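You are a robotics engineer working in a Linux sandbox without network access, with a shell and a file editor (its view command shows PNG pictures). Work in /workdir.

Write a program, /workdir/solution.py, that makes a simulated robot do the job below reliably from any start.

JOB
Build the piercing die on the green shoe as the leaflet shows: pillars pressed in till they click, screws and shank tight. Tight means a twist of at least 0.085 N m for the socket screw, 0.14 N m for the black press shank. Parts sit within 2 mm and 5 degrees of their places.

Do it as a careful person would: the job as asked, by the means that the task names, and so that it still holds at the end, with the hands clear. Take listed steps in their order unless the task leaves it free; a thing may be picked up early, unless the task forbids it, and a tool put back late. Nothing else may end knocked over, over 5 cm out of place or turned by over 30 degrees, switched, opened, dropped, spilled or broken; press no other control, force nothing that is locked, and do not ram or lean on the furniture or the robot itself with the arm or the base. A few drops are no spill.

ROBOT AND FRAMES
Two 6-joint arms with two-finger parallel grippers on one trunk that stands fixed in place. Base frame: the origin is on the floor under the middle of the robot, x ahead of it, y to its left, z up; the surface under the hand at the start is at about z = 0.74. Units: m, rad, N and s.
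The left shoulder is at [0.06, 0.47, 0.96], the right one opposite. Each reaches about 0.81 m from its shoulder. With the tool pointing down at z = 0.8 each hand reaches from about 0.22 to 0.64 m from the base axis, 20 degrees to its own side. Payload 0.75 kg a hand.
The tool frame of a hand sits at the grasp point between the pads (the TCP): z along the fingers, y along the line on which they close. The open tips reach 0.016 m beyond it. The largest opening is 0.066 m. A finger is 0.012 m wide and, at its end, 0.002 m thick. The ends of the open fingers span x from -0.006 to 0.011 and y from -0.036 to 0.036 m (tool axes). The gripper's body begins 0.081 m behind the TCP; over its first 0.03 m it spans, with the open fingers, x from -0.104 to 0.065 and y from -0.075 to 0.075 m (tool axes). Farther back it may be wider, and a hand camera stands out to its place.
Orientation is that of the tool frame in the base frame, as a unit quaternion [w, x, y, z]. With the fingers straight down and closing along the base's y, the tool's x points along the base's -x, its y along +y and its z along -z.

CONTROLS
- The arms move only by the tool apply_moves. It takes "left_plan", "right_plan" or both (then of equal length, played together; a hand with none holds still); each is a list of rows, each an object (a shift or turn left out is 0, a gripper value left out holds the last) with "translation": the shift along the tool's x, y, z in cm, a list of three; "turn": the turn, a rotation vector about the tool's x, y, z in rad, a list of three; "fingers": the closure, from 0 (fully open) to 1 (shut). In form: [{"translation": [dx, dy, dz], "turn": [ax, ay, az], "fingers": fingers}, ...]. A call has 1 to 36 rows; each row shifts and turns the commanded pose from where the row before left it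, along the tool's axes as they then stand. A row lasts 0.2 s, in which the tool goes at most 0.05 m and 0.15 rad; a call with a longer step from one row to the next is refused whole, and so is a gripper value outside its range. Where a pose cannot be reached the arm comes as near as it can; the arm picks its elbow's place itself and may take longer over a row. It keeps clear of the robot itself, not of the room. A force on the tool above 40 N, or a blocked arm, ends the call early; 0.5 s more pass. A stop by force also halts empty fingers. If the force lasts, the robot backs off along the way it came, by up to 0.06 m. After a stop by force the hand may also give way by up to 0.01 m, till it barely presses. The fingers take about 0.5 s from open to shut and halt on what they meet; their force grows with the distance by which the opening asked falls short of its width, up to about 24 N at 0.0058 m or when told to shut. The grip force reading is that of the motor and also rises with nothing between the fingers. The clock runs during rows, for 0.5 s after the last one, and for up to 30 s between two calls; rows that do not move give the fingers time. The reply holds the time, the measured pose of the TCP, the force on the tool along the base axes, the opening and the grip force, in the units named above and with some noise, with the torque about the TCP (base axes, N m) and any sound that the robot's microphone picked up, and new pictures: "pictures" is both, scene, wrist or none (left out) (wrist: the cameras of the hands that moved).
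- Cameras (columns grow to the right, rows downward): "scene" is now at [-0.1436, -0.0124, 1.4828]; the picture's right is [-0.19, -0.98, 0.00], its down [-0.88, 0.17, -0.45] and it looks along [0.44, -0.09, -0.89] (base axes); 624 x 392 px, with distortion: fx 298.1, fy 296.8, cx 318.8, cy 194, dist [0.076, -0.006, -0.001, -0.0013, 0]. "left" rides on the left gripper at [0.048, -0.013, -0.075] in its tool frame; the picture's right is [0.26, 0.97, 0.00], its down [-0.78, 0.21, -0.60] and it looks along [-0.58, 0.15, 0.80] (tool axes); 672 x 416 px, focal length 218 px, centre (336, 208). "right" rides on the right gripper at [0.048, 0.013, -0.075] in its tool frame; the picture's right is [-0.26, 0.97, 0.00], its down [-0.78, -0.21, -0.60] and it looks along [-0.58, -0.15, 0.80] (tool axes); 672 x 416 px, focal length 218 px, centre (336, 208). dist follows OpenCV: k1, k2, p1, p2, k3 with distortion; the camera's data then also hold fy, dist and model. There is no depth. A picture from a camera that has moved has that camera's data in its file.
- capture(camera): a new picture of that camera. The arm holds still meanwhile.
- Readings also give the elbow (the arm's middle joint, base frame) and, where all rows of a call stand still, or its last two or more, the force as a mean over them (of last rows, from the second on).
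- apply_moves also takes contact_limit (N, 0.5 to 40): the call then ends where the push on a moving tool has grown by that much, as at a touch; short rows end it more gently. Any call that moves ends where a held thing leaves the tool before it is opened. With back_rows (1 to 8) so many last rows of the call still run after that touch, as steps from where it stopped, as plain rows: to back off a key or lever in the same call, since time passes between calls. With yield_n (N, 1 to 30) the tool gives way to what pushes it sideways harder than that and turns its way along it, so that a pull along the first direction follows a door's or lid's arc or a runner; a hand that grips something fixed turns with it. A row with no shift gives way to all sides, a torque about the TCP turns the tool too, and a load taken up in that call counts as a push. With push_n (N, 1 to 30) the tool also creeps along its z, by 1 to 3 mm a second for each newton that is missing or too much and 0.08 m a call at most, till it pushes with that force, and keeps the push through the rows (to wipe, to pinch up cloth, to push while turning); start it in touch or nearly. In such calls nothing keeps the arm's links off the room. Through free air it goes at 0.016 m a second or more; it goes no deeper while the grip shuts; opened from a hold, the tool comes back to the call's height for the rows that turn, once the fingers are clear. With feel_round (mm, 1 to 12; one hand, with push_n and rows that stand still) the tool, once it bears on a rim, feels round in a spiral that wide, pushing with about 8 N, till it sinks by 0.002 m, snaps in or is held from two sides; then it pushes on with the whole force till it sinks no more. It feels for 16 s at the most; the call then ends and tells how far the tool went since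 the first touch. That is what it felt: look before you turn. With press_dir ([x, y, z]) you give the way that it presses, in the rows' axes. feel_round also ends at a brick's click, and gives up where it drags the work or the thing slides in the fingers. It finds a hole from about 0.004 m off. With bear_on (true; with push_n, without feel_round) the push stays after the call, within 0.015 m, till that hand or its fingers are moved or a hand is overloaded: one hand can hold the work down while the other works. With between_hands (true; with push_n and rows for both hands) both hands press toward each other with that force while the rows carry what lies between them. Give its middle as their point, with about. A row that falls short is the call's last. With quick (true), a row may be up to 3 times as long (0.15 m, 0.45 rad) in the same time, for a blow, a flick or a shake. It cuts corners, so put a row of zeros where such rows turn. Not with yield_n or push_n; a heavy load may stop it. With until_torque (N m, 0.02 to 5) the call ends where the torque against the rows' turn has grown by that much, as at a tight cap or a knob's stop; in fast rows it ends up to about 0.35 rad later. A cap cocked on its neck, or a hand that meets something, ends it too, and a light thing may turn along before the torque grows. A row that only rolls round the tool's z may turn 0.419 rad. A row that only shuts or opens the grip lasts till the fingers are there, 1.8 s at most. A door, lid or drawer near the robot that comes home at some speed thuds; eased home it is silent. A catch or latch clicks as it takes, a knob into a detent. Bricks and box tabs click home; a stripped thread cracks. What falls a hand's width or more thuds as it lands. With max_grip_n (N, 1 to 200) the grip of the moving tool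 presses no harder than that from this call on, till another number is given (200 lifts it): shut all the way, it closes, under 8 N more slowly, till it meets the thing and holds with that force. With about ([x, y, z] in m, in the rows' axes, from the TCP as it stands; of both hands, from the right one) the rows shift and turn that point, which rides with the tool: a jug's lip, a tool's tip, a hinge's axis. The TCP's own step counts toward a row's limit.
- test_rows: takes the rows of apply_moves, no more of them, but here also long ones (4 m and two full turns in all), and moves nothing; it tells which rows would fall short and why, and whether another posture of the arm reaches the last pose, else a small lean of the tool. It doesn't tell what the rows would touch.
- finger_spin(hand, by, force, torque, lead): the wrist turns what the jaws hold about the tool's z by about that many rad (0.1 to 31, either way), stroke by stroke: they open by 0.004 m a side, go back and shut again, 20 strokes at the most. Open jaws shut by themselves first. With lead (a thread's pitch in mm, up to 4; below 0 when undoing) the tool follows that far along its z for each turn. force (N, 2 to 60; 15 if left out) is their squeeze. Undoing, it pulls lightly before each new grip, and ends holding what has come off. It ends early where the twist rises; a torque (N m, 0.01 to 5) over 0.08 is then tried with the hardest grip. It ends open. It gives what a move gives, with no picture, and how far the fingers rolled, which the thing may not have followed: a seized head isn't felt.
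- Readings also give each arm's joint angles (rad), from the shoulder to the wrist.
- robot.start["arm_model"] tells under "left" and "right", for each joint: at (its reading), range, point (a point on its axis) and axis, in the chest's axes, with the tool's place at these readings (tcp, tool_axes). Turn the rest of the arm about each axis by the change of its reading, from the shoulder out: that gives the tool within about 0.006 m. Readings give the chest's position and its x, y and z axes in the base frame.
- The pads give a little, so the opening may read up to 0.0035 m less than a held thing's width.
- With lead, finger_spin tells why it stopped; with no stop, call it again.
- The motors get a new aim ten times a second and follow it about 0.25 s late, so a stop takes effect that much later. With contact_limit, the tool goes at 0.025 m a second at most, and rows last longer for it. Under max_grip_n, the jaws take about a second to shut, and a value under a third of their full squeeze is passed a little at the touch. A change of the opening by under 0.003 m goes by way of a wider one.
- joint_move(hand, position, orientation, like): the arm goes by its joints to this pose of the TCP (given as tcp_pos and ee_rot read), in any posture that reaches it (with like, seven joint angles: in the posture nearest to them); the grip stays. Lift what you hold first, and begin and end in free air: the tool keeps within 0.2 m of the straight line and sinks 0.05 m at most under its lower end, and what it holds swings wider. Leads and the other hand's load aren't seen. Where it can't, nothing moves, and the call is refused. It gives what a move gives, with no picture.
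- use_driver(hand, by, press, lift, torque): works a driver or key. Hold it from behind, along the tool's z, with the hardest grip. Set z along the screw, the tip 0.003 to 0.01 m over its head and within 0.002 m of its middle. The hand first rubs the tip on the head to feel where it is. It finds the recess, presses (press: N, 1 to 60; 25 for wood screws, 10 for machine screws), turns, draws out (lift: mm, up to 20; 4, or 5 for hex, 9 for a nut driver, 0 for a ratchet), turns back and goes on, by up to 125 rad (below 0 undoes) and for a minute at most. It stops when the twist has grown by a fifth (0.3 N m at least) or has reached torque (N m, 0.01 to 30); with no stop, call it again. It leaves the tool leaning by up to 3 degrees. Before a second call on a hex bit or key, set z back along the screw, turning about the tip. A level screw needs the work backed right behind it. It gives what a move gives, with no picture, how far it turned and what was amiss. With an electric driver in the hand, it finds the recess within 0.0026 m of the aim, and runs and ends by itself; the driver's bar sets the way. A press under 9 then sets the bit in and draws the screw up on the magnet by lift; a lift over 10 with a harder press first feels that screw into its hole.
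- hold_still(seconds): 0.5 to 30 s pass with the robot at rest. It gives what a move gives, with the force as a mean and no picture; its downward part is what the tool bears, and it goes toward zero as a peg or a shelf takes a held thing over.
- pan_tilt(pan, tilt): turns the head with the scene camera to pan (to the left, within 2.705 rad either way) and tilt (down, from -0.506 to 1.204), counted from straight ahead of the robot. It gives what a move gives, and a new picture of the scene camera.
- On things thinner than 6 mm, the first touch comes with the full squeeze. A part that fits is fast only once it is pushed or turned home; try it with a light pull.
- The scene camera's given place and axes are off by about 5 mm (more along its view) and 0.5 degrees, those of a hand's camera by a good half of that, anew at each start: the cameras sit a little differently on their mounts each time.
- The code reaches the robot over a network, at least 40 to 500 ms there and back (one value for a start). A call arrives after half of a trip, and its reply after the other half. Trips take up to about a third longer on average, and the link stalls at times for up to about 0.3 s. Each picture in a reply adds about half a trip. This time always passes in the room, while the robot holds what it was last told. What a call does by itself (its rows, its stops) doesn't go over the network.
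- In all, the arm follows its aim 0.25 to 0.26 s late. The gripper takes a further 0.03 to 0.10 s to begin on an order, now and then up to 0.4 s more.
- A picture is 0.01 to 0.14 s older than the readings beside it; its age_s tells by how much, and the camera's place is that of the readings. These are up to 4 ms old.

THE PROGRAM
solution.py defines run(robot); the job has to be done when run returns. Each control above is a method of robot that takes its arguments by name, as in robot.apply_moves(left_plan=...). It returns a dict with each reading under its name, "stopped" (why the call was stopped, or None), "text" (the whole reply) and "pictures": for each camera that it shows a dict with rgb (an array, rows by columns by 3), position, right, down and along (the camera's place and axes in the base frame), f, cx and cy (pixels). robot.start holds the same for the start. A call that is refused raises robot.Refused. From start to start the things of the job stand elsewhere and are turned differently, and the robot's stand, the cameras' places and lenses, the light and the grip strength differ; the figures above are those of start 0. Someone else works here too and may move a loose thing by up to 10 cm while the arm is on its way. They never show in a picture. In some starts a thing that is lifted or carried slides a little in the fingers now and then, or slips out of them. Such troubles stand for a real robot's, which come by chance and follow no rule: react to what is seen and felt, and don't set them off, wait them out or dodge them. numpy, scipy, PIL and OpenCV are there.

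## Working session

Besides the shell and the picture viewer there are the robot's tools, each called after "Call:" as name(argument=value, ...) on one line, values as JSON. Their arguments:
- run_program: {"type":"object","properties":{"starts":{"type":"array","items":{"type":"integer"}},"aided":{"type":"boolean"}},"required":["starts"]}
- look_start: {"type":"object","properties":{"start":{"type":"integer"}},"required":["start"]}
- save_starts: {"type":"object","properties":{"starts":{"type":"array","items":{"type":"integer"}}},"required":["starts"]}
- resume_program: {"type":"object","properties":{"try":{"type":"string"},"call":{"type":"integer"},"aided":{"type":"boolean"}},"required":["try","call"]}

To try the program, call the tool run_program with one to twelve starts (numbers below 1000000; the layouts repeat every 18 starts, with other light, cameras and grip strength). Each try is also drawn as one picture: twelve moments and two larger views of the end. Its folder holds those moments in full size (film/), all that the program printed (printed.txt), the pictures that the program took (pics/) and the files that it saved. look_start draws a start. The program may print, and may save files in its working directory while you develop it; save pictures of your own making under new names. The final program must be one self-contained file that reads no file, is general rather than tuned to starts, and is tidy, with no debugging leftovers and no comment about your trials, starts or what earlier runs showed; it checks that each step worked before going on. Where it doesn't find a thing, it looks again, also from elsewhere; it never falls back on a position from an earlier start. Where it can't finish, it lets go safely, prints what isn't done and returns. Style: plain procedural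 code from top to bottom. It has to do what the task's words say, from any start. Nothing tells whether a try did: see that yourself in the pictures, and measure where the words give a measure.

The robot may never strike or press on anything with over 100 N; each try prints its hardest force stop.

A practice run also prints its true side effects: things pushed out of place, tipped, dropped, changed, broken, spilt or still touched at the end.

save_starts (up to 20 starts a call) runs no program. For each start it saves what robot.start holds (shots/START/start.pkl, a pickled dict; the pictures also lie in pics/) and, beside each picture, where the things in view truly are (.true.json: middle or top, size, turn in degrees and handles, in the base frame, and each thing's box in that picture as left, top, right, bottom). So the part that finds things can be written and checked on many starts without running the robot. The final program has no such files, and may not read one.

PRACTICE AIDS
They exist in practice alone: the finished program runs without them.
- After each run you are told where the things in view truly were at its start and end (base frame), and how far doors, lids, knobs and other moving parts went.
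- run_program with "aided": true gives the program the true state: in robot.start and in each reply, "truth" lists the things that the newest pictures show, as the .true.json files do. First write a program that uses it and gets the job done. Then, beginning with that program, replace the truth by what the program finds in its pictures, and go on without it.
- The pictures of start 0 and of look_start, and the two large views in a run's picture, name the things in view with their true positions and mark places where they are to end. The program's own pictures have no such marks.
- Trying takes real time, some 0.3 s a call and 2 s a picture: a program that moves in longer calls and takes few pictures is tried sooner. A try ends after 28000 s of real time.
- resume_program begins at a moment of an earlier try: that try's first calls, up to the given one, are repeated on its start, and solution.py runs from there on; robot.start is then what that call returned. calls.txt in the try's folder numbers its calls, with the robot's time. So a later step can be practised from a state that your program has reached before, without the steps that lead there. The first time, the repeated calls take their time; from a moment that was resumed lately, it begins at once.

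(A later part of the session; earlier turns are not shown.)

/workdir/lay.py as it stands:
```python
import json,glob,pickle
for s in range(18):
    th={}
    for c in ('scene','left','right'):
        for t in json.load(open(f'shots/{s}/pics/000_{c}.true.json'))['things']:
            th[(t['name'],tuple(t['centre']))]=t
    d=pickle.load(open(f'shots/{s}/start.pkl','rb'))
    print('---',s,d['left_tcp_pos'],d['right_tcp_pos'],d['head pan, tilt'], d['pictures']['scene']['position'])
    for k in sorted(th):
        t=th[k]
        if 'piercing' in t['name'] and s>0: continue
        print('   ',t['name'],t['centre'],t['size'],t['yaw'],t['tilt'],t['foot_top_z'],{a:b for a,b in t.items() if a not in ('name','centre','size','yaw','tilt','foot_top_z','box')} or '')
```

Call:
run_program(starts=[0], aided=true)

```text
start 0: the program ran to its end; ended at 19 s after 10 calls; force stops 0; side effects: none; picture: runs/003_start0/film.png
truly, at the start (base frame, m): bright die plate middle [0.31, 0.206, 0.765], turned -78.0 degrees; black stripper plate middle [0.408, 0.226, 0.765], turned -78.0 degrees; red die spring middle [0.262, 0.067, 0.763], turned 1.0 degrees; red die spring middle [0.317, -0.069, 0.763], turned 70.0 degrees; piercing punch middle [0.526, 0.295, 0.777], turned -108.0 degrees; piercing punch middle [0.515, 0.26, 0.777], turned -108.0 degrees; piercing punch middle [0.504, 0.226, 0.777], turned -108.0 degrees; piercing punch middle [0.493, 0.192, 0.777], turned -108.0 degrees; grey punch plate middle [0.261, -0.299, 0.765], turned -79.0 degrees; blue pressure plate middle [0.349, -0.282, 0.765], turned -79.0 degrees; guide pillar middle [0.557, 0.39, 0.819], turned -108.0 degrees; socket screw middle [0.489, -0.151, 0.757], turned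 145.0 degrees; guide pillar middle [0.54, 0.337, 0.819], turned -108.0 degrees; socket screw middle [0.517, 0.127, 0.757], turned 128.0 degrees; black press shank middle [0.553, -0.076, 0.765], turned 129.0 degrees; green die shoe middle [0.449, 0.0, 0.762], turned -90.0 degrees
truly, at the end (base frame, m): bright die plate middle [0.31, 0.206, 0.765], turned -78.0 degrees; black stripper plate middle [0.408, 0.226, 0.765], turned -78.0 degrees; red die spring middle [0.262, 0.067, 0.763], turned 1.0 degrees; red die spring middle [0.317, -0.069, 0.763], turned 70.0 degrees; piercing punch middle [0.526, 0.295, 0.777], turned -108.0 degrees; piercing punch middle [0.515, 0.26, 0.777], turned -108.0 degrees; piercing punch middle [0.504, 0.226, 0.777], turned -108.0 degrees; piercing punch middle [0.493, 0.192, 0.777], turned -108.0 degrees; grey punch plate middle [0.261, -0.299, 0.765], turned -79.0 degrees; blue pressure plate middle [0.349, -0.282, 0.765], turned -79.0 degrees; guide pillar middle [0.557, 0.39, 0.819], turned -108.0 degrees; guide pillar middle [0.54, 0.337, 0.819], turned -108.0 degrees; black press shank middle [0.553, -0.076, 0.765], turned 129.0 degrees; orange hex key middle [0.446, -0.389, 0.809], turned -100.0 degrees; plate rest middle [0.305, -0.291, 0.75], turned -79.0 degrees; drilled block middle [0.46, -0.313, 0.771], turned -100.0 degrees
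'yaw': -108.0, 'tilt': 0, 'foot_top_z': [0.75, 0.804]}, {'name': 'piercing punch', 'centre': [0.515, 0.26, 0.777], 'size': [0.013, 0.013, 0.054], 'yaw': -108.0, 'tilt': 0, 'foot_top_z': [0.75, 0.804]}, {'name': 'piercing punch', 'centre': [0.504, 0.226, 0.777], 'size': [0.013, 0.013, 0.054], 'yaw': -108.0, 'tilt': 0, 'foot_top_z': [0.75, 0.804]}, {'name': 'piercing punch', 'centre': [0.493, 0.192, 0.777], 'size': [0.013, 0.013, 0.054], 'yaw': -108.0, 'tilt': 0, 'foot_top_z': [0.75, 0.804]}, {'name': 'grey punch plate', 'centre': [0.261, -0.299, 0.765], 'size': [0.198, 0.042, 0.01], 'yaw': -79.0, 'tilt': 0, 'foot_top_z': [0.76, 0.77]}, {'name': 'blue pressure plate', 'centre': [0.349, -0.282, 0.765], 'size': [0.198, 0.042, 0.01], 'yaw': -79.0, 'tilt': 0, 'foot_top_z': [0.76, 0.77]}, {'name': 'guide pillar', 'centre': [0.557, 0.39, 0.819], 'size': [0.024, 0.024, 0.11], 'yaw': -108.0, 'tilt': 0, 'foot_top_z': [0.763, 0.874]}, {'name': 'socket screw', 'centre': [0.489, -0.151, 0.757], 'size': [0.01, 0.01, 0.034], 'yaw': 145.0, 'tilt': 0, 'foot_top_z': [0.74, 0.774]}, {'name': 'guide pillar', 'centre': [0.54, 0.337, 0.819], 'size': [0.024, 0.024, 0.11], 'yaw': -108.0, 'tilt': 0, 'foot_top_z': [0.763, 0.874]}, {'name': 'socket screw', 'centre': [0.517, 0.127, 0.757], 'size': [0.01, 0.01, 0.034], 'yaw': 128.0, 'tilt': 0, 'foot_top_z': [0.74, 0.774]}, {'name': 'black press shank', 'centre': [0.553, -0.076, 0.765], 'size': [0.025, 0.025, 0.05], 'yaw': 129.0, 'tilt': 0, 'foot_top_z': [0.74, 0.789]}, {'name': 'green die shoe', 'centre': [0.449, 0.0, 0.762], 'size': [0.208, 0.096, 0.044], 'yaw': -90.0, 'tilt': 0, 'foot_top_z': [0.74, 0.784]}]
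right 15 t 17.2 err [ -56.9 -125.9   13. ] [0.92 0.34 0.23] [12.5, 2.3, 2.2] None
time_s: 18.9
left_tcp_pos: [0.2993, 0.4489, 0.9981]
left_ee_rot: [-0.004, -0.001, 1.0, -0.002]
left_ft_force: [4.6, -0.7, -0.5]
left_wrist_torque: [0.05, 0.13, 0.0]
left_opening: 0.0661
left_gripper_force: 0.0
left_joint angles: [0.086, -0.365, 0.0, 2.15, 0.003, 1.365, 0.086]
left_elbow: [0.01, 0.4749, 1.2587]
right_tcp_pos: [0.3426, -0.4266, 1.013]
right_ee_rot: [-0.003, -0.001, 1.0, 0.008]
right_ft_force: [13.2, 3.0, 1.6]
right_wrist_torque: [-0.05, -0.31, -0.03]
right_opening: 0.066
right_gripper_force: 0.1
right_joint angles: [0.141, -0.223, 0.0, 1.972, 0.016, 1.398, 0.136]
right_elbow: [0.0529, -0.4716, 1.2669]
chest position: [-0.0001, 0.0001, 0.9599]
chest axes: [[1.0, 0.0, 0.0], [0.0, 1.0, 0.0], [0.0, 0.0, 1.0]]
head pan, tilt: [0.0, 0.852]
```

```bash
cd /workdir; ls -R runs/003_start0; cut -c1-400 runs/003_start0/printed.txt; cat runs/003_start0/calls.txt | cut -c1-200
```

```text
runs/003_start0:
calls.txt
film
film.png
pics
printed.txt
solution.py

runs/003_start0/film:
00_0s.png
01_0s.png
02_6s.png
03_6s.png
04_12s.png
05_12s.png
06_17s.png
07_17s.png
08_19s.png
09_19s.png
10_19s.png
11_19s.png

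runs/003_start0/pics:
000_left.json
000_left.png
000_right.json
000_right.png
000_scene.json
000_scene.png
002_right.json
002_right.png
003_right.json
003_right.png
005_right.json
005_right.png
006_right.json
006_right.png
007_right.json
007_right.png
008_right.json
008_right.png
010_right.json
010_right.png
011_right.json
011_right.png
011_scene.json
011_scene.png
012_scene.json
012_scene.png
/workdir/runs/003_start0 ['.link', 'solution.py', 'printed.txt', 'pics'] ['Refused', 'start']
[{'name': 'bright die plate', 'centre': [0.31, 0.206, 0.765], 'size': [0.132, 0.056, 0.011], 'yaw': -78.0, 'tilt': 0, 'foot_top_z': [0.76, 0.771]}, {'name': 'black stripper plate', 'centre': [0.408, 0.226, 0.765], 'size': [0.132, 0.056, 0.01], 'yaw': -78.0, 'tilt': 0, 'foot_top_z': [0.76, 0.77]}, {'name': 'red die spring', 'centre': [0.262, 0.067, 0.763], 'size': [0.026, 0.026, 0.046], 'yaw': 1.0,
left 6 t 2.0 err [ 1.  -2.3 -1.5] [-0.11  0.46  0.  ] [9.8, -1.1, 3.3] None
time_s: 2.0
left_tcp_pos: [0.301, 0.4477, 0.9985]
left_ee_rot: [-0.004, 0.0, 1.0, -0.001]
left_ft_force: [9.8, -1.1, 3.3]
left_wrist_torque: [0.07, 0.17, 0.0]
left_opening: 0.0661
left_gripper_force: 0.1
left_joint angles: [0.091, -0.358, 0.0, 2.143, 0.002, 1.367, 0.089]
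left_elbow: [0.0104, 0.4726, 1.2612]
right_tcp_pos: [0.3481, -0.0647, 0.9831]
right_ee_rot: [-0.003, -0.001, 1.0, -0.005]
right_ft_force: [4.8, 6.6, 3.8]
right_wrist_torque: [-0.3, 0.11, -0.02]
right_opening: 0.066
right_gripper_force: 0.0
right_joint angles: [0.953, 0.517, 0.0, 1.082, 0.0, 1.555, 0.951]
right_elbow: [0.178, -0.3086, 1.1892]
left joints allow a turn about the tool's z of: [3.142, -2.967]
chest position: [-0.0001, 0.0001, 0.9599]
chest axes: [[1.0, 0.0, 0.0], [0.0, 1.0, 0.0], [0.0, 0.0, 1.0]]
head pan, tilt: [-0.194, 1.103]
dict_keys(['stopped', 'text', 'time_s', 'left_tcp_pos', 'left_ee_rot', 'left_ft_force', 'left_wrist_torque', 'left_opening', 'left_gripper_force', 'left_joint angles', 'left_elbow', 'right_tcp_pos', 'right_ee_rot', 'right_ft_force', 'right_wrist_torque', 'right_opening', 'right_gripper_force', 'right_joint angles', 'right_elbow', "left joints allow a turn about the tool's z of", 'chest position', 
right 6 t 4.0 err [-3.8 -0.1  2.8] [ 0.49  0.19 -0.15] [-15.1, -17.0, -4.9] None
right 3 t 5.3 err [-62.1 -48.4  22. ] [ 0.6   0.08 -0.13] [-10.3, -10.8, -2.8] None
right 3 t 6.4 err [ -61.5 -128.2   21.2] [ 0.6   0.08 -0.13] [-6.8, -8.6, -2.0] None
right 6 t 8.7 err [ -58.4 -125.6    5.8] [-0.41  1.47 -0.31] [14.8, 11.9, 3.0] None
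right 3 t 10.2 err [ -58.9 -126.8   26.5] [ 0.96 -0.28 -0.18] [2.8, 0.6, 4.7] None
right 3 t 11.7 err [ -61.5 -130.4   21. ] [ 0.74  0.19 -0.22] [-13.1, -13.1, -2.3] None
right 3 t 13.2 err [ -61.5 -128.8   21.7] [ 0.47  0.19 -0.03] [-17.1, -19.9, -3.5] None
time_s: 13.2
left_tcp_pos: [0.2994, 0.4489, 0.998]
left_ee_rot: [-0.004, -0.001, 1.0, -0.002]
left_ft_force: [5.2, -0.8, 0.7]
left_wrist_torque: [0.1, 0.13, 0.01]
left_opening: 0.0661
left_gripper_force: 0.1
left_joint angles: [0.086, -0.363, 0.0, 2.149, 0.003, 1.365, 0.086]
left_elbow: [0.0079, 0.4757, 1.2632]
right_tcp_pos: [0.4985, -0.0488, 0.9217]
right_ee_rot: [0.172, 0.001, 0.985, 0.004]
right_ft_force: [-17.1, -19.9, -3.5]
right_wrist_torque: [0.2, -0.04, 0.07]
right_opening: 0.066
right_gripper_force: 0.0
right_joint angles: [0.846, 0.824, 0.0, 0.782, -0.262, 1.306, 0.888]
right_elbow: [0.2307, -0.2738, 1.1226]
right joints allow a turn about the tool's z of: [2.094, -3.84]
chest position: [-0.0001, 0.0001, 0.9599]
chest axes: [[1.0, 0.0, 0.0], [0.0, 1.0, 0.0], [0.0, 0.0, 1.0]]
head pan, tilt: [-0.194, 1.103]
[{'name': 'bright die plate', 'centre': [0.31, 0.206, 0.765], 'size': [0.132, 0.056, 0.011], 'yaw': -78.0, 'tilt': 0, 'foot_top_z': [0.76, 0.771]}, {'name': 'black stripper plate', 'centre': [0.408, 0.226, 0.765], 'size': [0.132, 0.056, 0.01], 'yaw': -78.0, 'tilt': 0, 'foot_top_z': [0.76, 0.77]}, {'name': 'red die spring', 'centre': [0.262, 0.067, 0.763], 'size': [0.026, 0.026, 0.046], 'yaw': 1.0,
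right 15 t 17.2 err [ -56.9 -125.9   13. ] [0.92 0.34 0.23] [12.5, 2.3, 2.2] None
time_s: 18.9
left_tcp_pos: [0.2993, 0.4489, 0.9981]
left_ee_rot: [-0.004, -0.001, 1.0, -0.002]
left_ft_force: [4.6, -0.7, -0.5]
left_wrist_torque: [0.05, 0.13, 0.0]
left_opening: 0.0661
left_gripper_force: 0.0
left_joint angles: [0.086, -0.365, 0.0, 2.15, 0.003, 1.365, 0.086]
left_elbow: [0.01, 0.4749, 1.2587]
right_tcp_pos: [0.3426, -0.4266, 1.013]
right_ee_rot: [-0.003, -0.001, 1.0, 0.008]
right_ft_force: [13.2, 3.0, 1.6]
right_wrist_torque: [-0.05, -0.31, -0.03]
right_opening: 0.066
right_gripper_force: 0.1
right_joint angles: [0.141, -0.223, 0.0, 1.972, 0.016, 1.398, 0.136]
right_elbow: [0.0529, -0.4716, 1.2669]
chest position: [-0.0001, 0.0001, 0.9599]
chest axes: [[1.0, 0.0, 0.0], [0.0, 1.0, 0.0], [0.0, 0.0, 1.0]]
head pan, tilt: [0.0, 0.852]
1 2.0 s apply_moves
2 4.0 s apply_moves
3 5.3 s apply_moves
4 6.4 s apply_moves
5 8.7 s apply_moves
6 10.2 s apply_moves
7 11.7 s apply_moves
8 13.2 s apply_moves
9 17.2 s apply_moves
10 18.9 s pan_tilt
```

View /workdir/runs/003_start0/film.png

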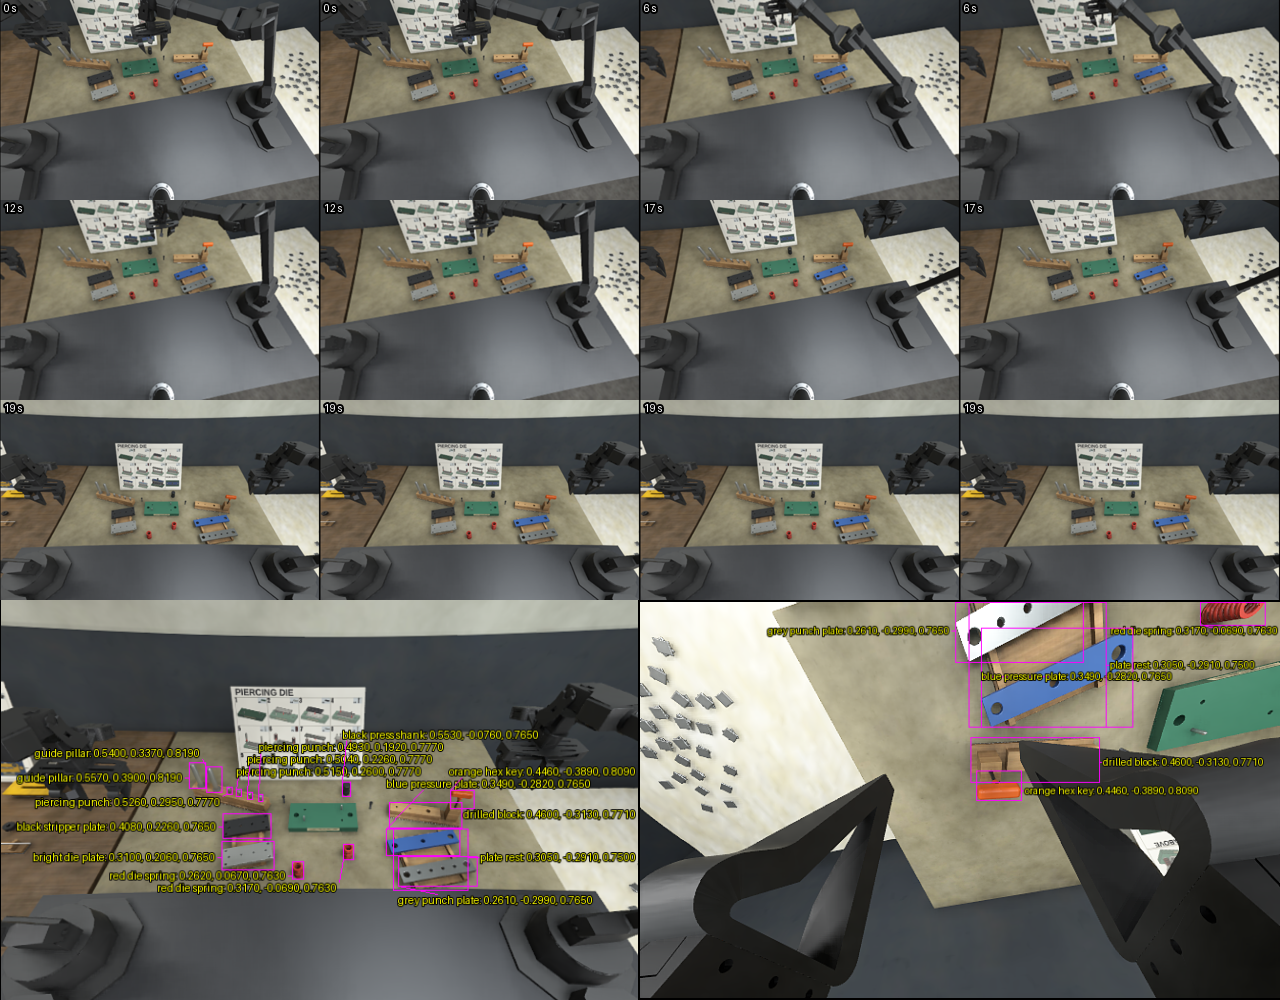

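```bash
cd /workdir; python3 -c "
import cv2,numpy as np
ims=[cv2.imread(f'runs/003_start0/pics/{i:03d}_right.png')[::-1,::-1] for i in (2,5,6,7,8,10)]
cv2.imwrite('v/a.png',np.vstack([np.hstack(ims[2*i:2*i+2]) for i in range(3)]))
"; python3 lay.py | grep -E "^---|shoe"; python3 lay.py | tail -n +151 | grep -v -E "plate rest|thumb|wire"
```

```text
--- 0 [0.3705, 0.29, 1.0171] [0.348, -0.065, 0.9834] [-0.194, 1.103] [-0.1436 -0.0124  1.4828]
    green die shoe [0.449, 0.0, 0.762] [0.208, 0.096, 0.044] -90.0 0 [0.74, 0.784] 
--- 1 [0.363, 0.2082, 1.0162] [0.2886, -0.0281, 1.0489] [-0.113, 0.859] [-0.1274 -0.009   1.5005]
--- 2 [0.4197, 0.2837, 0.9985] [0.3496, -0.0558, 0.9818] [0.255, 0.895] [-0.1316  0.0197  1.4976]
--- 3 [0.4386, 0.4006, 1.0053] [0.289, -0.0229, 1.0417] [0.218, 0.81] [-0.1263  0.0178  1.5045]
--- 4 [0.3481, 0.69, 0.9918] [0.3638, -0.2075, 1.0546] [-0.037, 0.808] [-0.1243 -0.0031  1.5047]
--- 5 [0.365, 0.205, 1.0525] [0.3406, -0.0954, 0.994] [0.236, 0.778] [-0.1251  0.0196  1.5072]
    green die shoe [0.549, -0.05, 0.762] [0.208, 0.096, 0.044] -90.0 0 [0.74, 0.784] 
--- 6 [0.3608, 0.2116, 0.9944] [0.279, -0.0796, 1.0407] [0.227, 1.129] [-0.146   0.014   1.4811]
--- 7 [0.3202, 0.2696, 1.0731] [0.3534, -0.0173, 0.9538] [0.175, 1.026] [-0.1382  0.0122  1.488 ]
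    green die shoe [0.399, 0.05, 0.762] [0.208, 0.096, 0.044] -90.0 0 [0.74, 0.784] 
--- 8 [0.3439, 0.3516, 1.0317] [0.2878, -0.037, 1.055] [-0.094, 0.672] [-0.1186 -0.0084  1.5164]
--- 9 [0.31, 0.1711, 1.0541] [0.3271, -0.1356, 1.0503] [-0.202, 0.897] [-0.1307 -0.0157  1.4975]
--- 10 [0.289, 0.7539, 1.0687] [0.2761, -0.0874, 1.0699] [0.103, 0.904] [-0.13    0.0079  1.4969]
    green die shoe [0.549, 0.0, 0.762] [0.208, 0.096, 0.044] -90.0 0 [0.74, 0.784] 
--- 11 [0.3267, 0.1363, 0.9904] [0.2782, -0.0818, 1.0811] [0.033, 0.806] [-0.1243  0.0027  1.5047]
--- 12 [0.3645, 0.2061, 1.049] [0.351, -0.0475, 1.0009] [-0.058, 0.949] [-0.1323 -0.0042  1.4935]
    green die shoe [0.449, 0.0, 0.762] [0.208, 0.096, 0.044] -90.0 0 [0.74, 0.784] 
--- 13 [0.3437, 0.2385, 1.0853] [0.3516, -0.042, 1.0196] [0.026, 1.009] [-0.136   0.0019  1.4891]
    green die shoe [0.449, 0.0, 0.762] [0.208, 0.096, 0.044] -90.0 0 [0.74, 0.784] 
--- 14 [0.3412, 0.2432, 1.0825] [0.34, -0.0987, 1.0104] [-0.236, 1.005] [-0.1378 -0.0166  1.4894]
    green die shoe [0.499, -0.05, 0.762] [0.208, 0.096, 0.044] -90.0 0 [0.74, 0.784] 
--- 15 [0.3798, 0.1744, 0.9942] [0.2814, -0.0713, 1.0641] [-0.035, 0.972] [-0.1337 -0.0026  1.4919]
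--- 16 [0.3846, 0.2797, 1.0704] [0.2754, -0.0896, 1.0546] [0.143, 0.958] [-0.1334  0.0106  1.4929]
--- 17 [0.3127, 0.1666, 1.0455] [0.3345, -0.1153, 0.9901] [-0.213, 0.981] [-0.1358 -0.0155  1.4912]
    green die shoe [0.449, -0.05, 0.762] [0.208, 0.096, 0.044] -90.0 0 [0.74, 0.784] 
--- 11 [0.3267, 0.1363, 0.9904] [0.2782, -0.0818, 1.0811] [0.033, 0.806] [-0.1243  0.0027  1.5047]
    black press shank [0.223, -0.294, 0.765] [0.025, 0.025, 0.05] 59.0 0 [0.74, 0.789] 
    black stripper plate [0.404, 0.216, 0.765] [0.132, 0.056, 0.01] -71.0 0 [0.76, 0.77] 
    blue pressure plate [0.368, -0.34, 0.765] [0.198, 0.042, 0.01] -88.0 0 [0.76, 0.77] 
    bright die plate [0.309, 0.183, 0.765] [0.132, 0.056, 0.011] -71.0 0 [0.76, 0.771] 
    grey punch plate [0.278, -0.342, 0.765] [0.198, 0.042, 0.01] -88.0 0 [0.76, 0.77] 
    guide pillar [0.508, 0.322, 0.819] [0.024, 0.024, 0.11] -84.0 0 [0.763, 0.874] 
    guide pillar [0.513, 0.267, 0.819] [0.024, 0.024, 0.11] -84.0 0 [0.763, 0.874] 
    red die spring [0.544, -0.05, 0.763] [0.026, 0.026, 0.046] -177.0 0 [0.74, 0.786] 
    red die spring [0.59, -0.105, 0.763] [0.026, 0.026, 0.046] 155.0 0 [0.74, 0.786] 
    socket screw [0.45, -0.422, 0.757] [0.01, 0.01, 0.034] -32.0 0 [0.74, 0.774] 
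    socket screw [0.537, -0.123, 0.757] [0.01, 0.01, 0.034] -104.0 0 [0.74, 0.774] 
--- 12 [0.3645, 0.2061, 1.049] [0.351, -0.0475, 1.0009] [-0.058, 0.949] [-0.1323 -0.0042  1.4935]
    black press shank [0.595, -0.158, 0.753] [0.025, 0.025, 0.05] -77.0 90 [0.736, 0.769] 
    black stripper plate [0.356, 0.28, 0.765] [0.132, 0.056, 0.01] -70.0 0 [0.76, 0.77] 
    blue pressure plate [0.363, -0.249, 0.765] [0.198, 0.042, 0.01] -88.0 0 [0.76, 0.77] 
    bright die plate [0.262, 0.246, 0.765] [0.132, 0.056, 0.011] -70.0 0 [0.76, 0.771] 
    green die shoe [0.449, 0.0, 0.762] [0.208, 0.096, 0.044] -90.0 0 [0.74, 0.784] 
    grey punch plate [0.273, -0.251, 0.765] [0.198, 0.042, 0.01] -88.0 0 [0.76, 0.77] 
    guide pillar [0.549, 0.309, 0.819] [0.024, 0.024, 0.11] -99.0 0 [0.763, 0.874] 
    guide pillar [0.557, 0.363, 0.819] [0.024, 0.024, 0.11] -99.0 0 [0.763, 0.874] 
    red die spring [0.322, 0.008, 0.763] [0.026, 0.026, 0.046] -60.0 0 [0.74, 0.786] 
    red die spring [0.438, 0.308, 0.763] [0.026, 0.026, 0.046] 1.0 0 [0.74, 0.786] 
    socket screw [0.463, -0.162, 0.757] [0.01, 0.01, 0.034] 167.0 0 [0.74, 0.774] 
    socket screw [0.482, -0.238, 0.757] [0.01, 0.01, 0.034] 26.0 0 [0.74, 0.774] 
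--- 13 [0.3437, 0.2385, 1.0853] [0.3516, -0.042, 1.0196] [0.026, 1.009] [-0.136   0.0019  1.4891]
    black press shank [0.554, 0.033, 0.765] [0.025, 0.025, 0.05] 66.0 0 [0.74, 0.789] 
    black stripper plate [0.378, 0.286, 0.765] [0.132, 0.056, 0.01] -74.0 0 [0.76, 0.77] 
    blue pressure plate [0.383, -0.231, 0.765] [0.198, 0.042, 0.01] -98.0 0 [0.76, 0.77] 
    bright die plate [0.282, 0.258, 0.765] [0.132, 0.056, 0.011] -74.0 0 [0.76, 0.771] 
    green die shoe [0.449, 0.0, 0.762] [0.208, 0.096, 0.044] -90.0 0 [0.74, 0.784] 
    grey punch plate [0.294, -0.219, 0.765] [0.198, 0.042, 0.01] -98.0 0 [0.76, 0.77] 
    guide pillar [0.505, 0.376, 0.819] [0.024, 0.024, 0.11] -89.0 0 [0.763, 0.874] 
    guide pillar [0.506, 0.321, 0.819] [0.024, 0.024, 0.11] -89.0 0 [0.763, 0.874] 
    red die spring [0.331, 0.059, 0.763] [0.026, 0.026, 0.046] 58.0 0 [0.74, 0.786] 
    red die spring [0.567, 0.109, 0.763] [0.026, 0.026, 0.046] -107.0 0 [0.74, 0.786] 
    socket screw [0.585, -0.14, 0.757] [0.01, 0.01, 0.034] 116.0 0 [0.74, 0.774] 
    socket screw [0.663, -0.224, 0.757] [0.01, 0.01, 0.034] 156.0 0 [0.74, 0.774] 
--- 14 [0.3412, 0.2432, 1.0825] [0.34, -0.0987, 1.0104] [-0.236, 1.005] [-0.1378 -0.0166  1.4894]
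    black press shank [0.304, -0.233, 0.765] [0.025, 0.025, 0.05] 40.0 0 [0.74, 0.789] 
    black stripper plate [0.408, 0.197, 0.765] [0.132, 0.056, 0.01] -101.0 0 [0.76, 0.77] 
    blue pressure plate [0.467, -0.297, 0.765] [0.198, 0.042, 0.01] -86.0 0 [0.76, 0.77] 
    bright die plate [0.31, 0.217, 0.765] [0.132, 0.056, 0.011] -101.0 0 [0.76, 0.771] 
    green die shoe [0.499, -0.05, 0.762] [0.208, 0.096, 0.044] -90.0 0 [0.74, 0.784] 
    grey punch plate [0.378, -0.303, 0.765] [0.198, 0.042, 0.01] -86.0 0 [0.76, 0.77] 
    guide pillar [0.504, 0.285, 0.819] [0.024, 0.024, 0.11] -93.0 0 [0.763, 0.874] 
    guide pillar [0.507, 0.34, 0.819] [0.024, 0.024, 0.11] -93.0 0 [0.763, 0.874] 
    red die spring [0.362, -0.116, 0.763] [0.026, 0.026, 0.046] -90.0 0 [0.74, 0.786] 
    red die spring [0.408, -0.001, 0.763] [0.026, 0.026, 0.046] -38.0 0 [0.74, 0.786] 
    socket screw [0.295, 0.008, 0.757] [0.01, 0.01, 0.034] -143.0 0 [0.74, 0.774] 
    socket screw [0.406, -0.161, 0.757] [0.01, 0.01, 0.034] 159.0 0 [0.74, 0.774] 
--- 15 [0.3798, 0.1744, 0.9942] [0.2814, -0.0713, 1.0641] [-0.035, 0.972] [-0.1337 -0.0026  1.4919]
    black press shank [0.556, -0.43, 0.765] [0.025, 0.025, 0.05] -47.0 0 [0.74, 0.789] 
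    black stripper plate [0.429, 0.207, 0.765] [0.132, 0.056, 0.01] -83.0 0 [0.76, 0.77] 
    blue pressure plate [0.376, -0.328, 0.765] [0.198, 0.042, 0.01] -71.0 0 [0.76, 0.77] 
    bright die plate [0.33, 0.194, 0.765] [0.132, 0.056, 0.011] -83.0 0 [0.76, 0.771] 
    grey punch plate [0.291, -0.357, 0.765] [0.198, 0.042, 0.01] -71.0 0 [0.76, 0.77] 
    guide pillar [0.549, 0.299, 0.819] [0.024, 0.024, 0.11] -105.0 0 [0.763, 0.874] 
    guide pillar [0.563, 0.352, 0.819] [0.024, 0.024, 0.11] -105.0 0 [0.763, 0.874] 
    red die spring [0.283, -0.171, 0.763] [0.026, 0.026, 0.046] -148.0 0 [0.74, 0.786] 
    red die spring [0.578, -0.087, 0.763] [0.026, 0.026, 0.046] -169.0 0 [0.74, 0.786] 
    socket screw [0.24, -0.01, 0.757] [0.01, 0.01, 0.034] -103.0 0 [0.74, 0.774] 
    socket screw [0.6, -0.165, 0.757] [0.01, 0.01, 0.034] 79.0 0 [0.74, 0.774] 
--- 16 [0.3846, 0.2797, 1.0704] [0.2754, -0.0896, 1.0546] [0.143, 0.958] [-0.1334  0.0106  1.4929]
    black press shank [0.323, -0.191, 0.765] [0.025, 0.025, 0.05] -126.0 0 [0.74, 0.789] 
    black stripper plate [0.476, 0.213, 0.765] [0.132, 0.056, 0.01] -112.0 0 [0.76, 0.77] 
    blue pressure plate [0.517, -0.279, 0.765] [0.198, 0.042, 0.01] -99.0 0 [0.76, 0.77] 
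    bright die plate [0.383, 0.251, 0.765] [0.132, 0.056, 0.011] -112.0 0 [0.76, 0.771] 
    grey punch plate [0.429, -0.264, 0.765] [0.198, 0.042, 0.01] -99.0 0 [0.76, 0.77] 
    guide pillar [0.61, 0.356, 0.819] [0.024, 0.024, 0.11] -102.0 0 [0.763, 0.874] 
    guide pillar [0.622, 0.41, 0.819] [0.024, 0.024, 0.11] -102.0 0 [0.763, 0.874] 
    red die spring [0.429, 0.013, 0.763] [0.026, 0.026, 0.046] 99.0 0 [0.74, 0.786] 
    red die spring [0.652, -0.018, 0.763] [0.026, 0.026, 0.046] -121.0 0 [0.74, 0.786] 
    socket screw [0.344, -0.133, 0.757] [0.01, 0.01, 0.034] -105.0 0 [0.74, 0.774] 
    socket screw [0.381, -0.011, 0.757] [0.01, 0.01, 0.034] -138.0 0 [0.74, 0.774] 
--- 17 [0.3127, 0.1666, 1.0455] [0.3345, -0.1153, 0.9901] [-0.213, 0.981] [-0.1358 -0.0155  1.4912]
    black press shank [0.562, -0.257, 0.765] [0.025, 0.025, 0.05] -136.0 0 [0.74, 0.789] 
    black stripper plate [0.372, 0.179, 0.765] [0.132, 0.056, 0.01] -68.0 0 [0.76, 0.77] 
    blue pressure plate [0.412, -0.29, 0.765] [0.198, 0.042, 0.01] -93.0 0 [0.76, 0.77] 
    bright die plate [0.279, 0.141, 0.765] [0.132, 0.056, 0.011] -68.0 0 [0.76, 0.771] 
    green die shoe [0.449, -0.05, 0.762] [0.208, 0.096, 0.044] -90.0 0 [0.74, 0.784] 
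    grey punch plate [0.322, -0.285, 0.765] [0.198, 0.042, 0.01] -93.0 0 [0.76, 0.77] 
    guide pillar [0.514, 0.243, 0.819] [0.024, 0.024, 0.11] -104.0 0 [0.763, 0.874] 
    guide pillar [0.527, 0.296, 0.819] [0.024, 0.024, 0.11] -104.0 0 [0.763, 0.874] 
    red die spring [0.233, -0.309, 0.763] [0.026, 0.026, 0.046] -171.0 0 [0.74, 0.786] 
    red die spring [0.542, 0.034, 0.763] [0.026, 0.026, 0.046] -15.0 0 [0.74, 0.786] 
    socket screw [0.252, -0.185, 0.757] [0.01, 0.01, 0.034] 62.0 0 [0.74, 0.774] 
    socket screw [0.61, -0.087, 0.757] [0.01, 0.01, 0.034] 164.0 0 [0.74, 0.774] 
```

View /workdir/v/a.png

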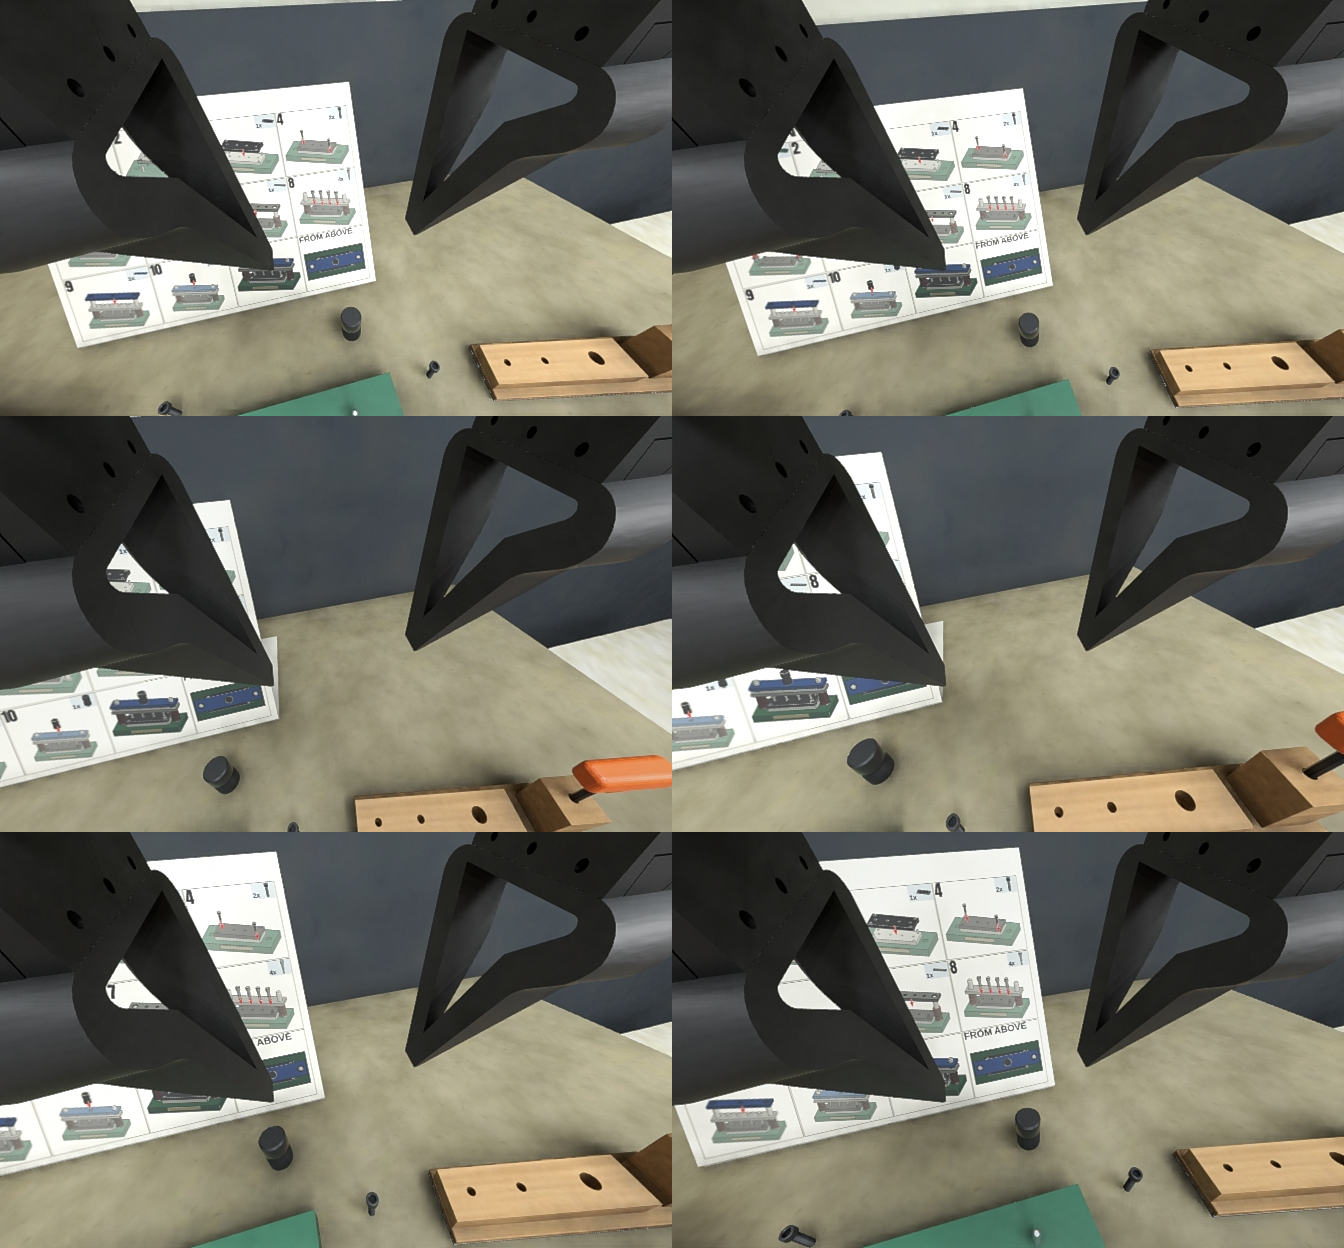

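```bash
cd /workdir; cat > kin0.py <<'E'
import pickle,numpy as np
from scipy.spatial.transform import Rotation as Rot
np.set_printoptions(precision=4,suppress=True,linewidth=150)
for s in (0,1,4,10):
  d=pickle.load(open(f'shots/{s}/start.pkl','rb'))
  for h in ('left','right'):
    m=d['arm_model'][h]
    P=np.array(m['point']);A=np.array(m['axis']);tcp=np.array(m['tcp']);T=np.array(m['tool_axes']).T
    for i in range(6,-1,-1):
        if i==2: continue
        R=Rot.from_rotvec(-m['at'][i]*A[i]/np.linalg.norm(A[i])).as_matrix()
        P[i+1:]=(P[i+1:]-P[i])@R.T+P[i];A[i+1:]=A[i+1:]@R.T;tcp=R@(tcp-P[i])+P[i];T=R@T
    print(s,h);print(np.hstack([P,A]) if s==0 else P[-1]);print(tcp,T.T.ravel())
E
python3 kin0.py
python3 - <<'E'
import json,numpy as np
c=json.load(open('/workdir/runs/003_start0/pics/012_scene.json'));print(c)
E
python3 -c "
import cv2
im=cv2.imread('/workdir/runs/003_start0/pics/012_scene.png')
cv2.imwrite('/workdir/v/a.png',cv2.resize(im[70:300,140:500],None,fx=4,fy=4,interpolation=cv2.INTER_CUBIC))"
```

```text
0 left
[[ 0.06    0.47   -0.0481  0.      0.     -1.    ]
 [ 0.06    0.47    0.      0.      1.      0.    ]
 [ 0.06    0.47    0.      0.      0.      0.    ]
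 [ 0.1195  0.47    0.3     0.      1.     -0.    ]
 [ 0.1195  0.47    0.5    -0.      0.0001 -1.    ]
 [ 0.1195  0.47    0.6001  0.0001  1.      0.    ]
 [ 0.1196  0.47    0.7048 -0.      0.     -1.    ]]
[0.1195 0.47   0.7998] [ 1.     -0.0009  0.0008  0.0009  1.      0.     -0.0008 -0.      1.    ]
0 right
[[ 0.06   -0.47   -0.048   0.      0.      1.    ]
 [ 0.06   -0.47    0.     -0.0001  1.      0.    ]
 [ 0.06   -0.47    0.      0.      0.      0.    ]
 [ 0.1195 -0.47    0.3    -0.0001  1.     -0.    ]
 [ 0.1196 -0.4701  0.5     0.0001 -0.0001  0.9999]
 [ 0.1196 -0.47    0.6    -0.0001  1.      0.    ]
 [ 0.1196 -0.4701  0.7047 -0.      0.      1.    ]]
[ 0.1195 -0.47    0.7997] [ 1.      0.0009  0.0008 -0.0009  1.     -0.     -0.0008  0.      1.    ]
1 left
[0.1196 0.47   0.7047]
[0.1195 0.47   0.7997] [ 1.     -0.0006  0.0007  0.0006  1.      0.     -0.0007 -0.      1.    ]
1 right
[ 0.1195 -0.47    0.7048]
[ 0.1195 -0.4701  0.7998] [ 1.      0.0008  0.0008 -0.0008  1.      0.     -0.0008  0.      1.    ]
4 left
[0.1195 0.47   0.7047]
[0.1194 0.47   0.7996] [ 1.     -0.0007  0.001   0.0007  1.     -0.     -0.0009  0.0001  1.    ]
4 right
[ 0.1195 -0.47    0.7048]
[ 0.1195 -0.4701  0.7998] [ 1.      0.0009  0.0007 -0.0008  1.      0.0001 -0.0007 -0.0001  1.    ]
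10 left
[0.1195 0.47   0.7048]
[0.1194 0.47   0.7998] [ 1.     -0.0009  0.0008  0.0009  1.      0.0001 -0.0009 -0.0001  1.    ]
10 right
[ 0.1196 -0.47    0.7048]
[ 0.1196 -0.4701  0.7997] [ 1.      0.0008  0.0007 -0.0007  1.      0.0001 -0.0007 -0.0001  1.    ]
{'position': [-0.1265, -0.0001, 1.5012], 'right': [-0.0007, -1.0, 0.0], 'down': [-0.7519, 0.0005, -0.6593], 'along': [0.6593, -0.0005, -0.7519], 'f': 298.1, 'cx': 318.8, 'cy': 194.0, 'fy': 296.8, 'dist': [0.076, -0.006, -0.001, -0.0013, 0], 'model': 'radial', 'age_s': 0.055}
```

View /workdir/v/a.png

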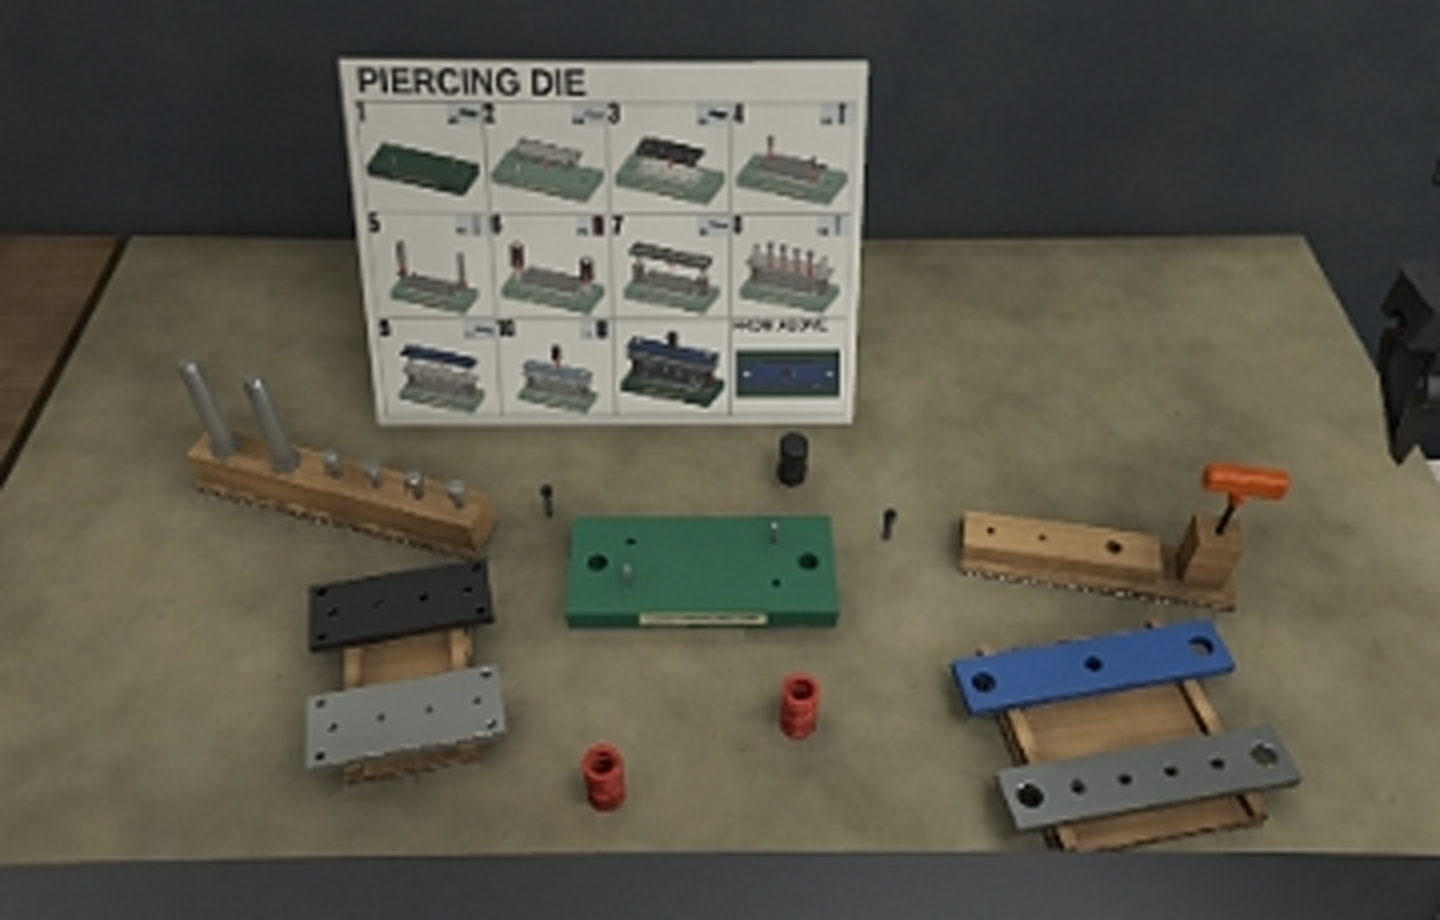

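```bash
cd /workdir; cat > xlib.py <<'E'
import numpy as np, os, sys, time, pickle
from scipy.spatial.transform import Rotation as Rot
np.set_printoptions(precision=4,suppress=True,linewidth=150)
def rx(a): c,s=np.cos(a),np.sin(a); return np.array([[1,0,0],[0,c,-s],[0,s,c]])
def ry(a): c,s=np.cos(a),np.sin(a); return np.array([[c,0,s],[0,1,0],[-s,0,c]])
def rz(a): c,s=np.cos(a),np.sin(a); return np.array([[c,-s,0],[s,c,0],[0,0,1]])
rad=np.radians; deg=np.degrees
DOWN=np.diag([-1.,1,-1])
SH={'left':np.array([0.06,0.47,0.96]),'right':np.array([0.06,-0.47,0.96])}
SG={'left':-1,'right':1}
def fk(h,q):
    s=SG[h]; R=rz(s*q[0])@ry(q[1]); p=SH[h]+R@[0.05955,0,0.3]
    R=R@ry(q[3]); p=p+R@[0,0,0.3]; R=R@rz(s*q[4])@ry(q[5])@rz(s*q[6])
    return p+R@[0,0,0.1997],R
def reach(h,p,R): return np.linalg.norm(p-0.1997*R[:,2]-SH[h])
def pose(r,h):
    q=r[h+'_ee_rot']; return np.array(r[h+'_tcp_pos']), Rot.from_quat([q[1],q[2],q[3],q[0]]).as_matrix()
def tool(yaw,pitch,roll=0):
    "fingers lean forward by pitch toward yaw; roll about tool z"
    return rz(rad(yaw))@ry(-rad(pitch))@DOWN@rz(rad(roll))
S={}
LOG=[]
def init(robot):
    for h in('left','right'): S[h]=pose(robot.start,h)
def rows_to(p0,R0,p,R,f=None,step=0.03,astep=0.12):
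    rv=Rot.from_matrix(R0.T@R).as_rotvec()
    n=int(max(1,np.ceil(np.linalg.norm(p-p0)/step),np.ceil(np.linalg.norm(rv)/astep)))
    rows=[]
    for i in range(n):
        Ri=R0@Rot.from_rotvec(rv*i/n).as_matrix()
        row=dict(translation=list(100*Ri.T@(p-p0)/n),turn=list(rv/n))
        if f is not None: row['fingers']=f
        rows.append(row)
    return rows
def rep(r,h,tag=''):
    p,R=S[h]
    pm,Rm=pose(r,h)
    print(tag,h,'t',r['time_s'],'p',pm,'err',np.round((pm-p)*1000,1),np.round(np.degrees(Rot.from_matrix(Rm@R.T).as_rotvec()),2),'F',r[h+'_ft_force'],'op',r[h+'_opening'],r[h+'_gripper_force'],r['stopped'] or '')
    LOG.append((h,S[h],r)); pickle.dump(LOG,open('log.pkl','wb'))
def go(robot,h,p,R,f=None,pic='none',step=0.03,wait=0,**kw):
    p=np.array(p,float)
    if reach(h,p,R)>0.6: print('OUT OF REACH',h,p,reach(h,p,R)); return None
    rows=rows_to(*S[h],p,R,f,step)+[{}]*wait
    while len(rows)>36:
        robot.apply_moves(**{h+'_plan':rows[:36]},**kw); rows=rows[36:]
    r=robot.apply_moves(**{h+'_plan':rows},pictures=pic,**kw)
    S[h]=(p,R); rep(r,h)
    return r
E
cat > solution.py <<'E'
import sys; sys.path.insert(0,'/workdir')
from xlib import *
def run(robot):
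    init(robot)
    go(robot,'right',[0.35,-0.35,1.02],DOWN)
    go(robot,'left',[0.5,0.25,1.08],tool(-10,50))
    for y,yaw in((0.22,-10),(0.12,-25)):
        for x,z in ((0.69,1.06),(0.65,0.99),(0.61,0.92)):
            go(robot,'left',[x,y,z],tool(yaw,65 if z>1 else 55),pic='wrist',wait=1)
        go(robot,'left',[0.6,y,1.06],tool(yaw,60))
    go(robot,'left',[0.35,0.4,1.02],DOWN)
    go(robot,'right',[0.5,-0.15,1.08],tool(20,50))
    for y,yaw in((-0.07,25),(0.01,35)):
        for x,z in ((0.69,1.06),(0.65,0.99),(0.61,0.92)):
            go(robot,'right',[x,y,z],tool(yaw,70 if z>1 else 60),pic='wrist',wait=1)
        go(robot,'right',[0.6,y,1.06],tool(yaw,60))
E
```

```text
(no output)
```

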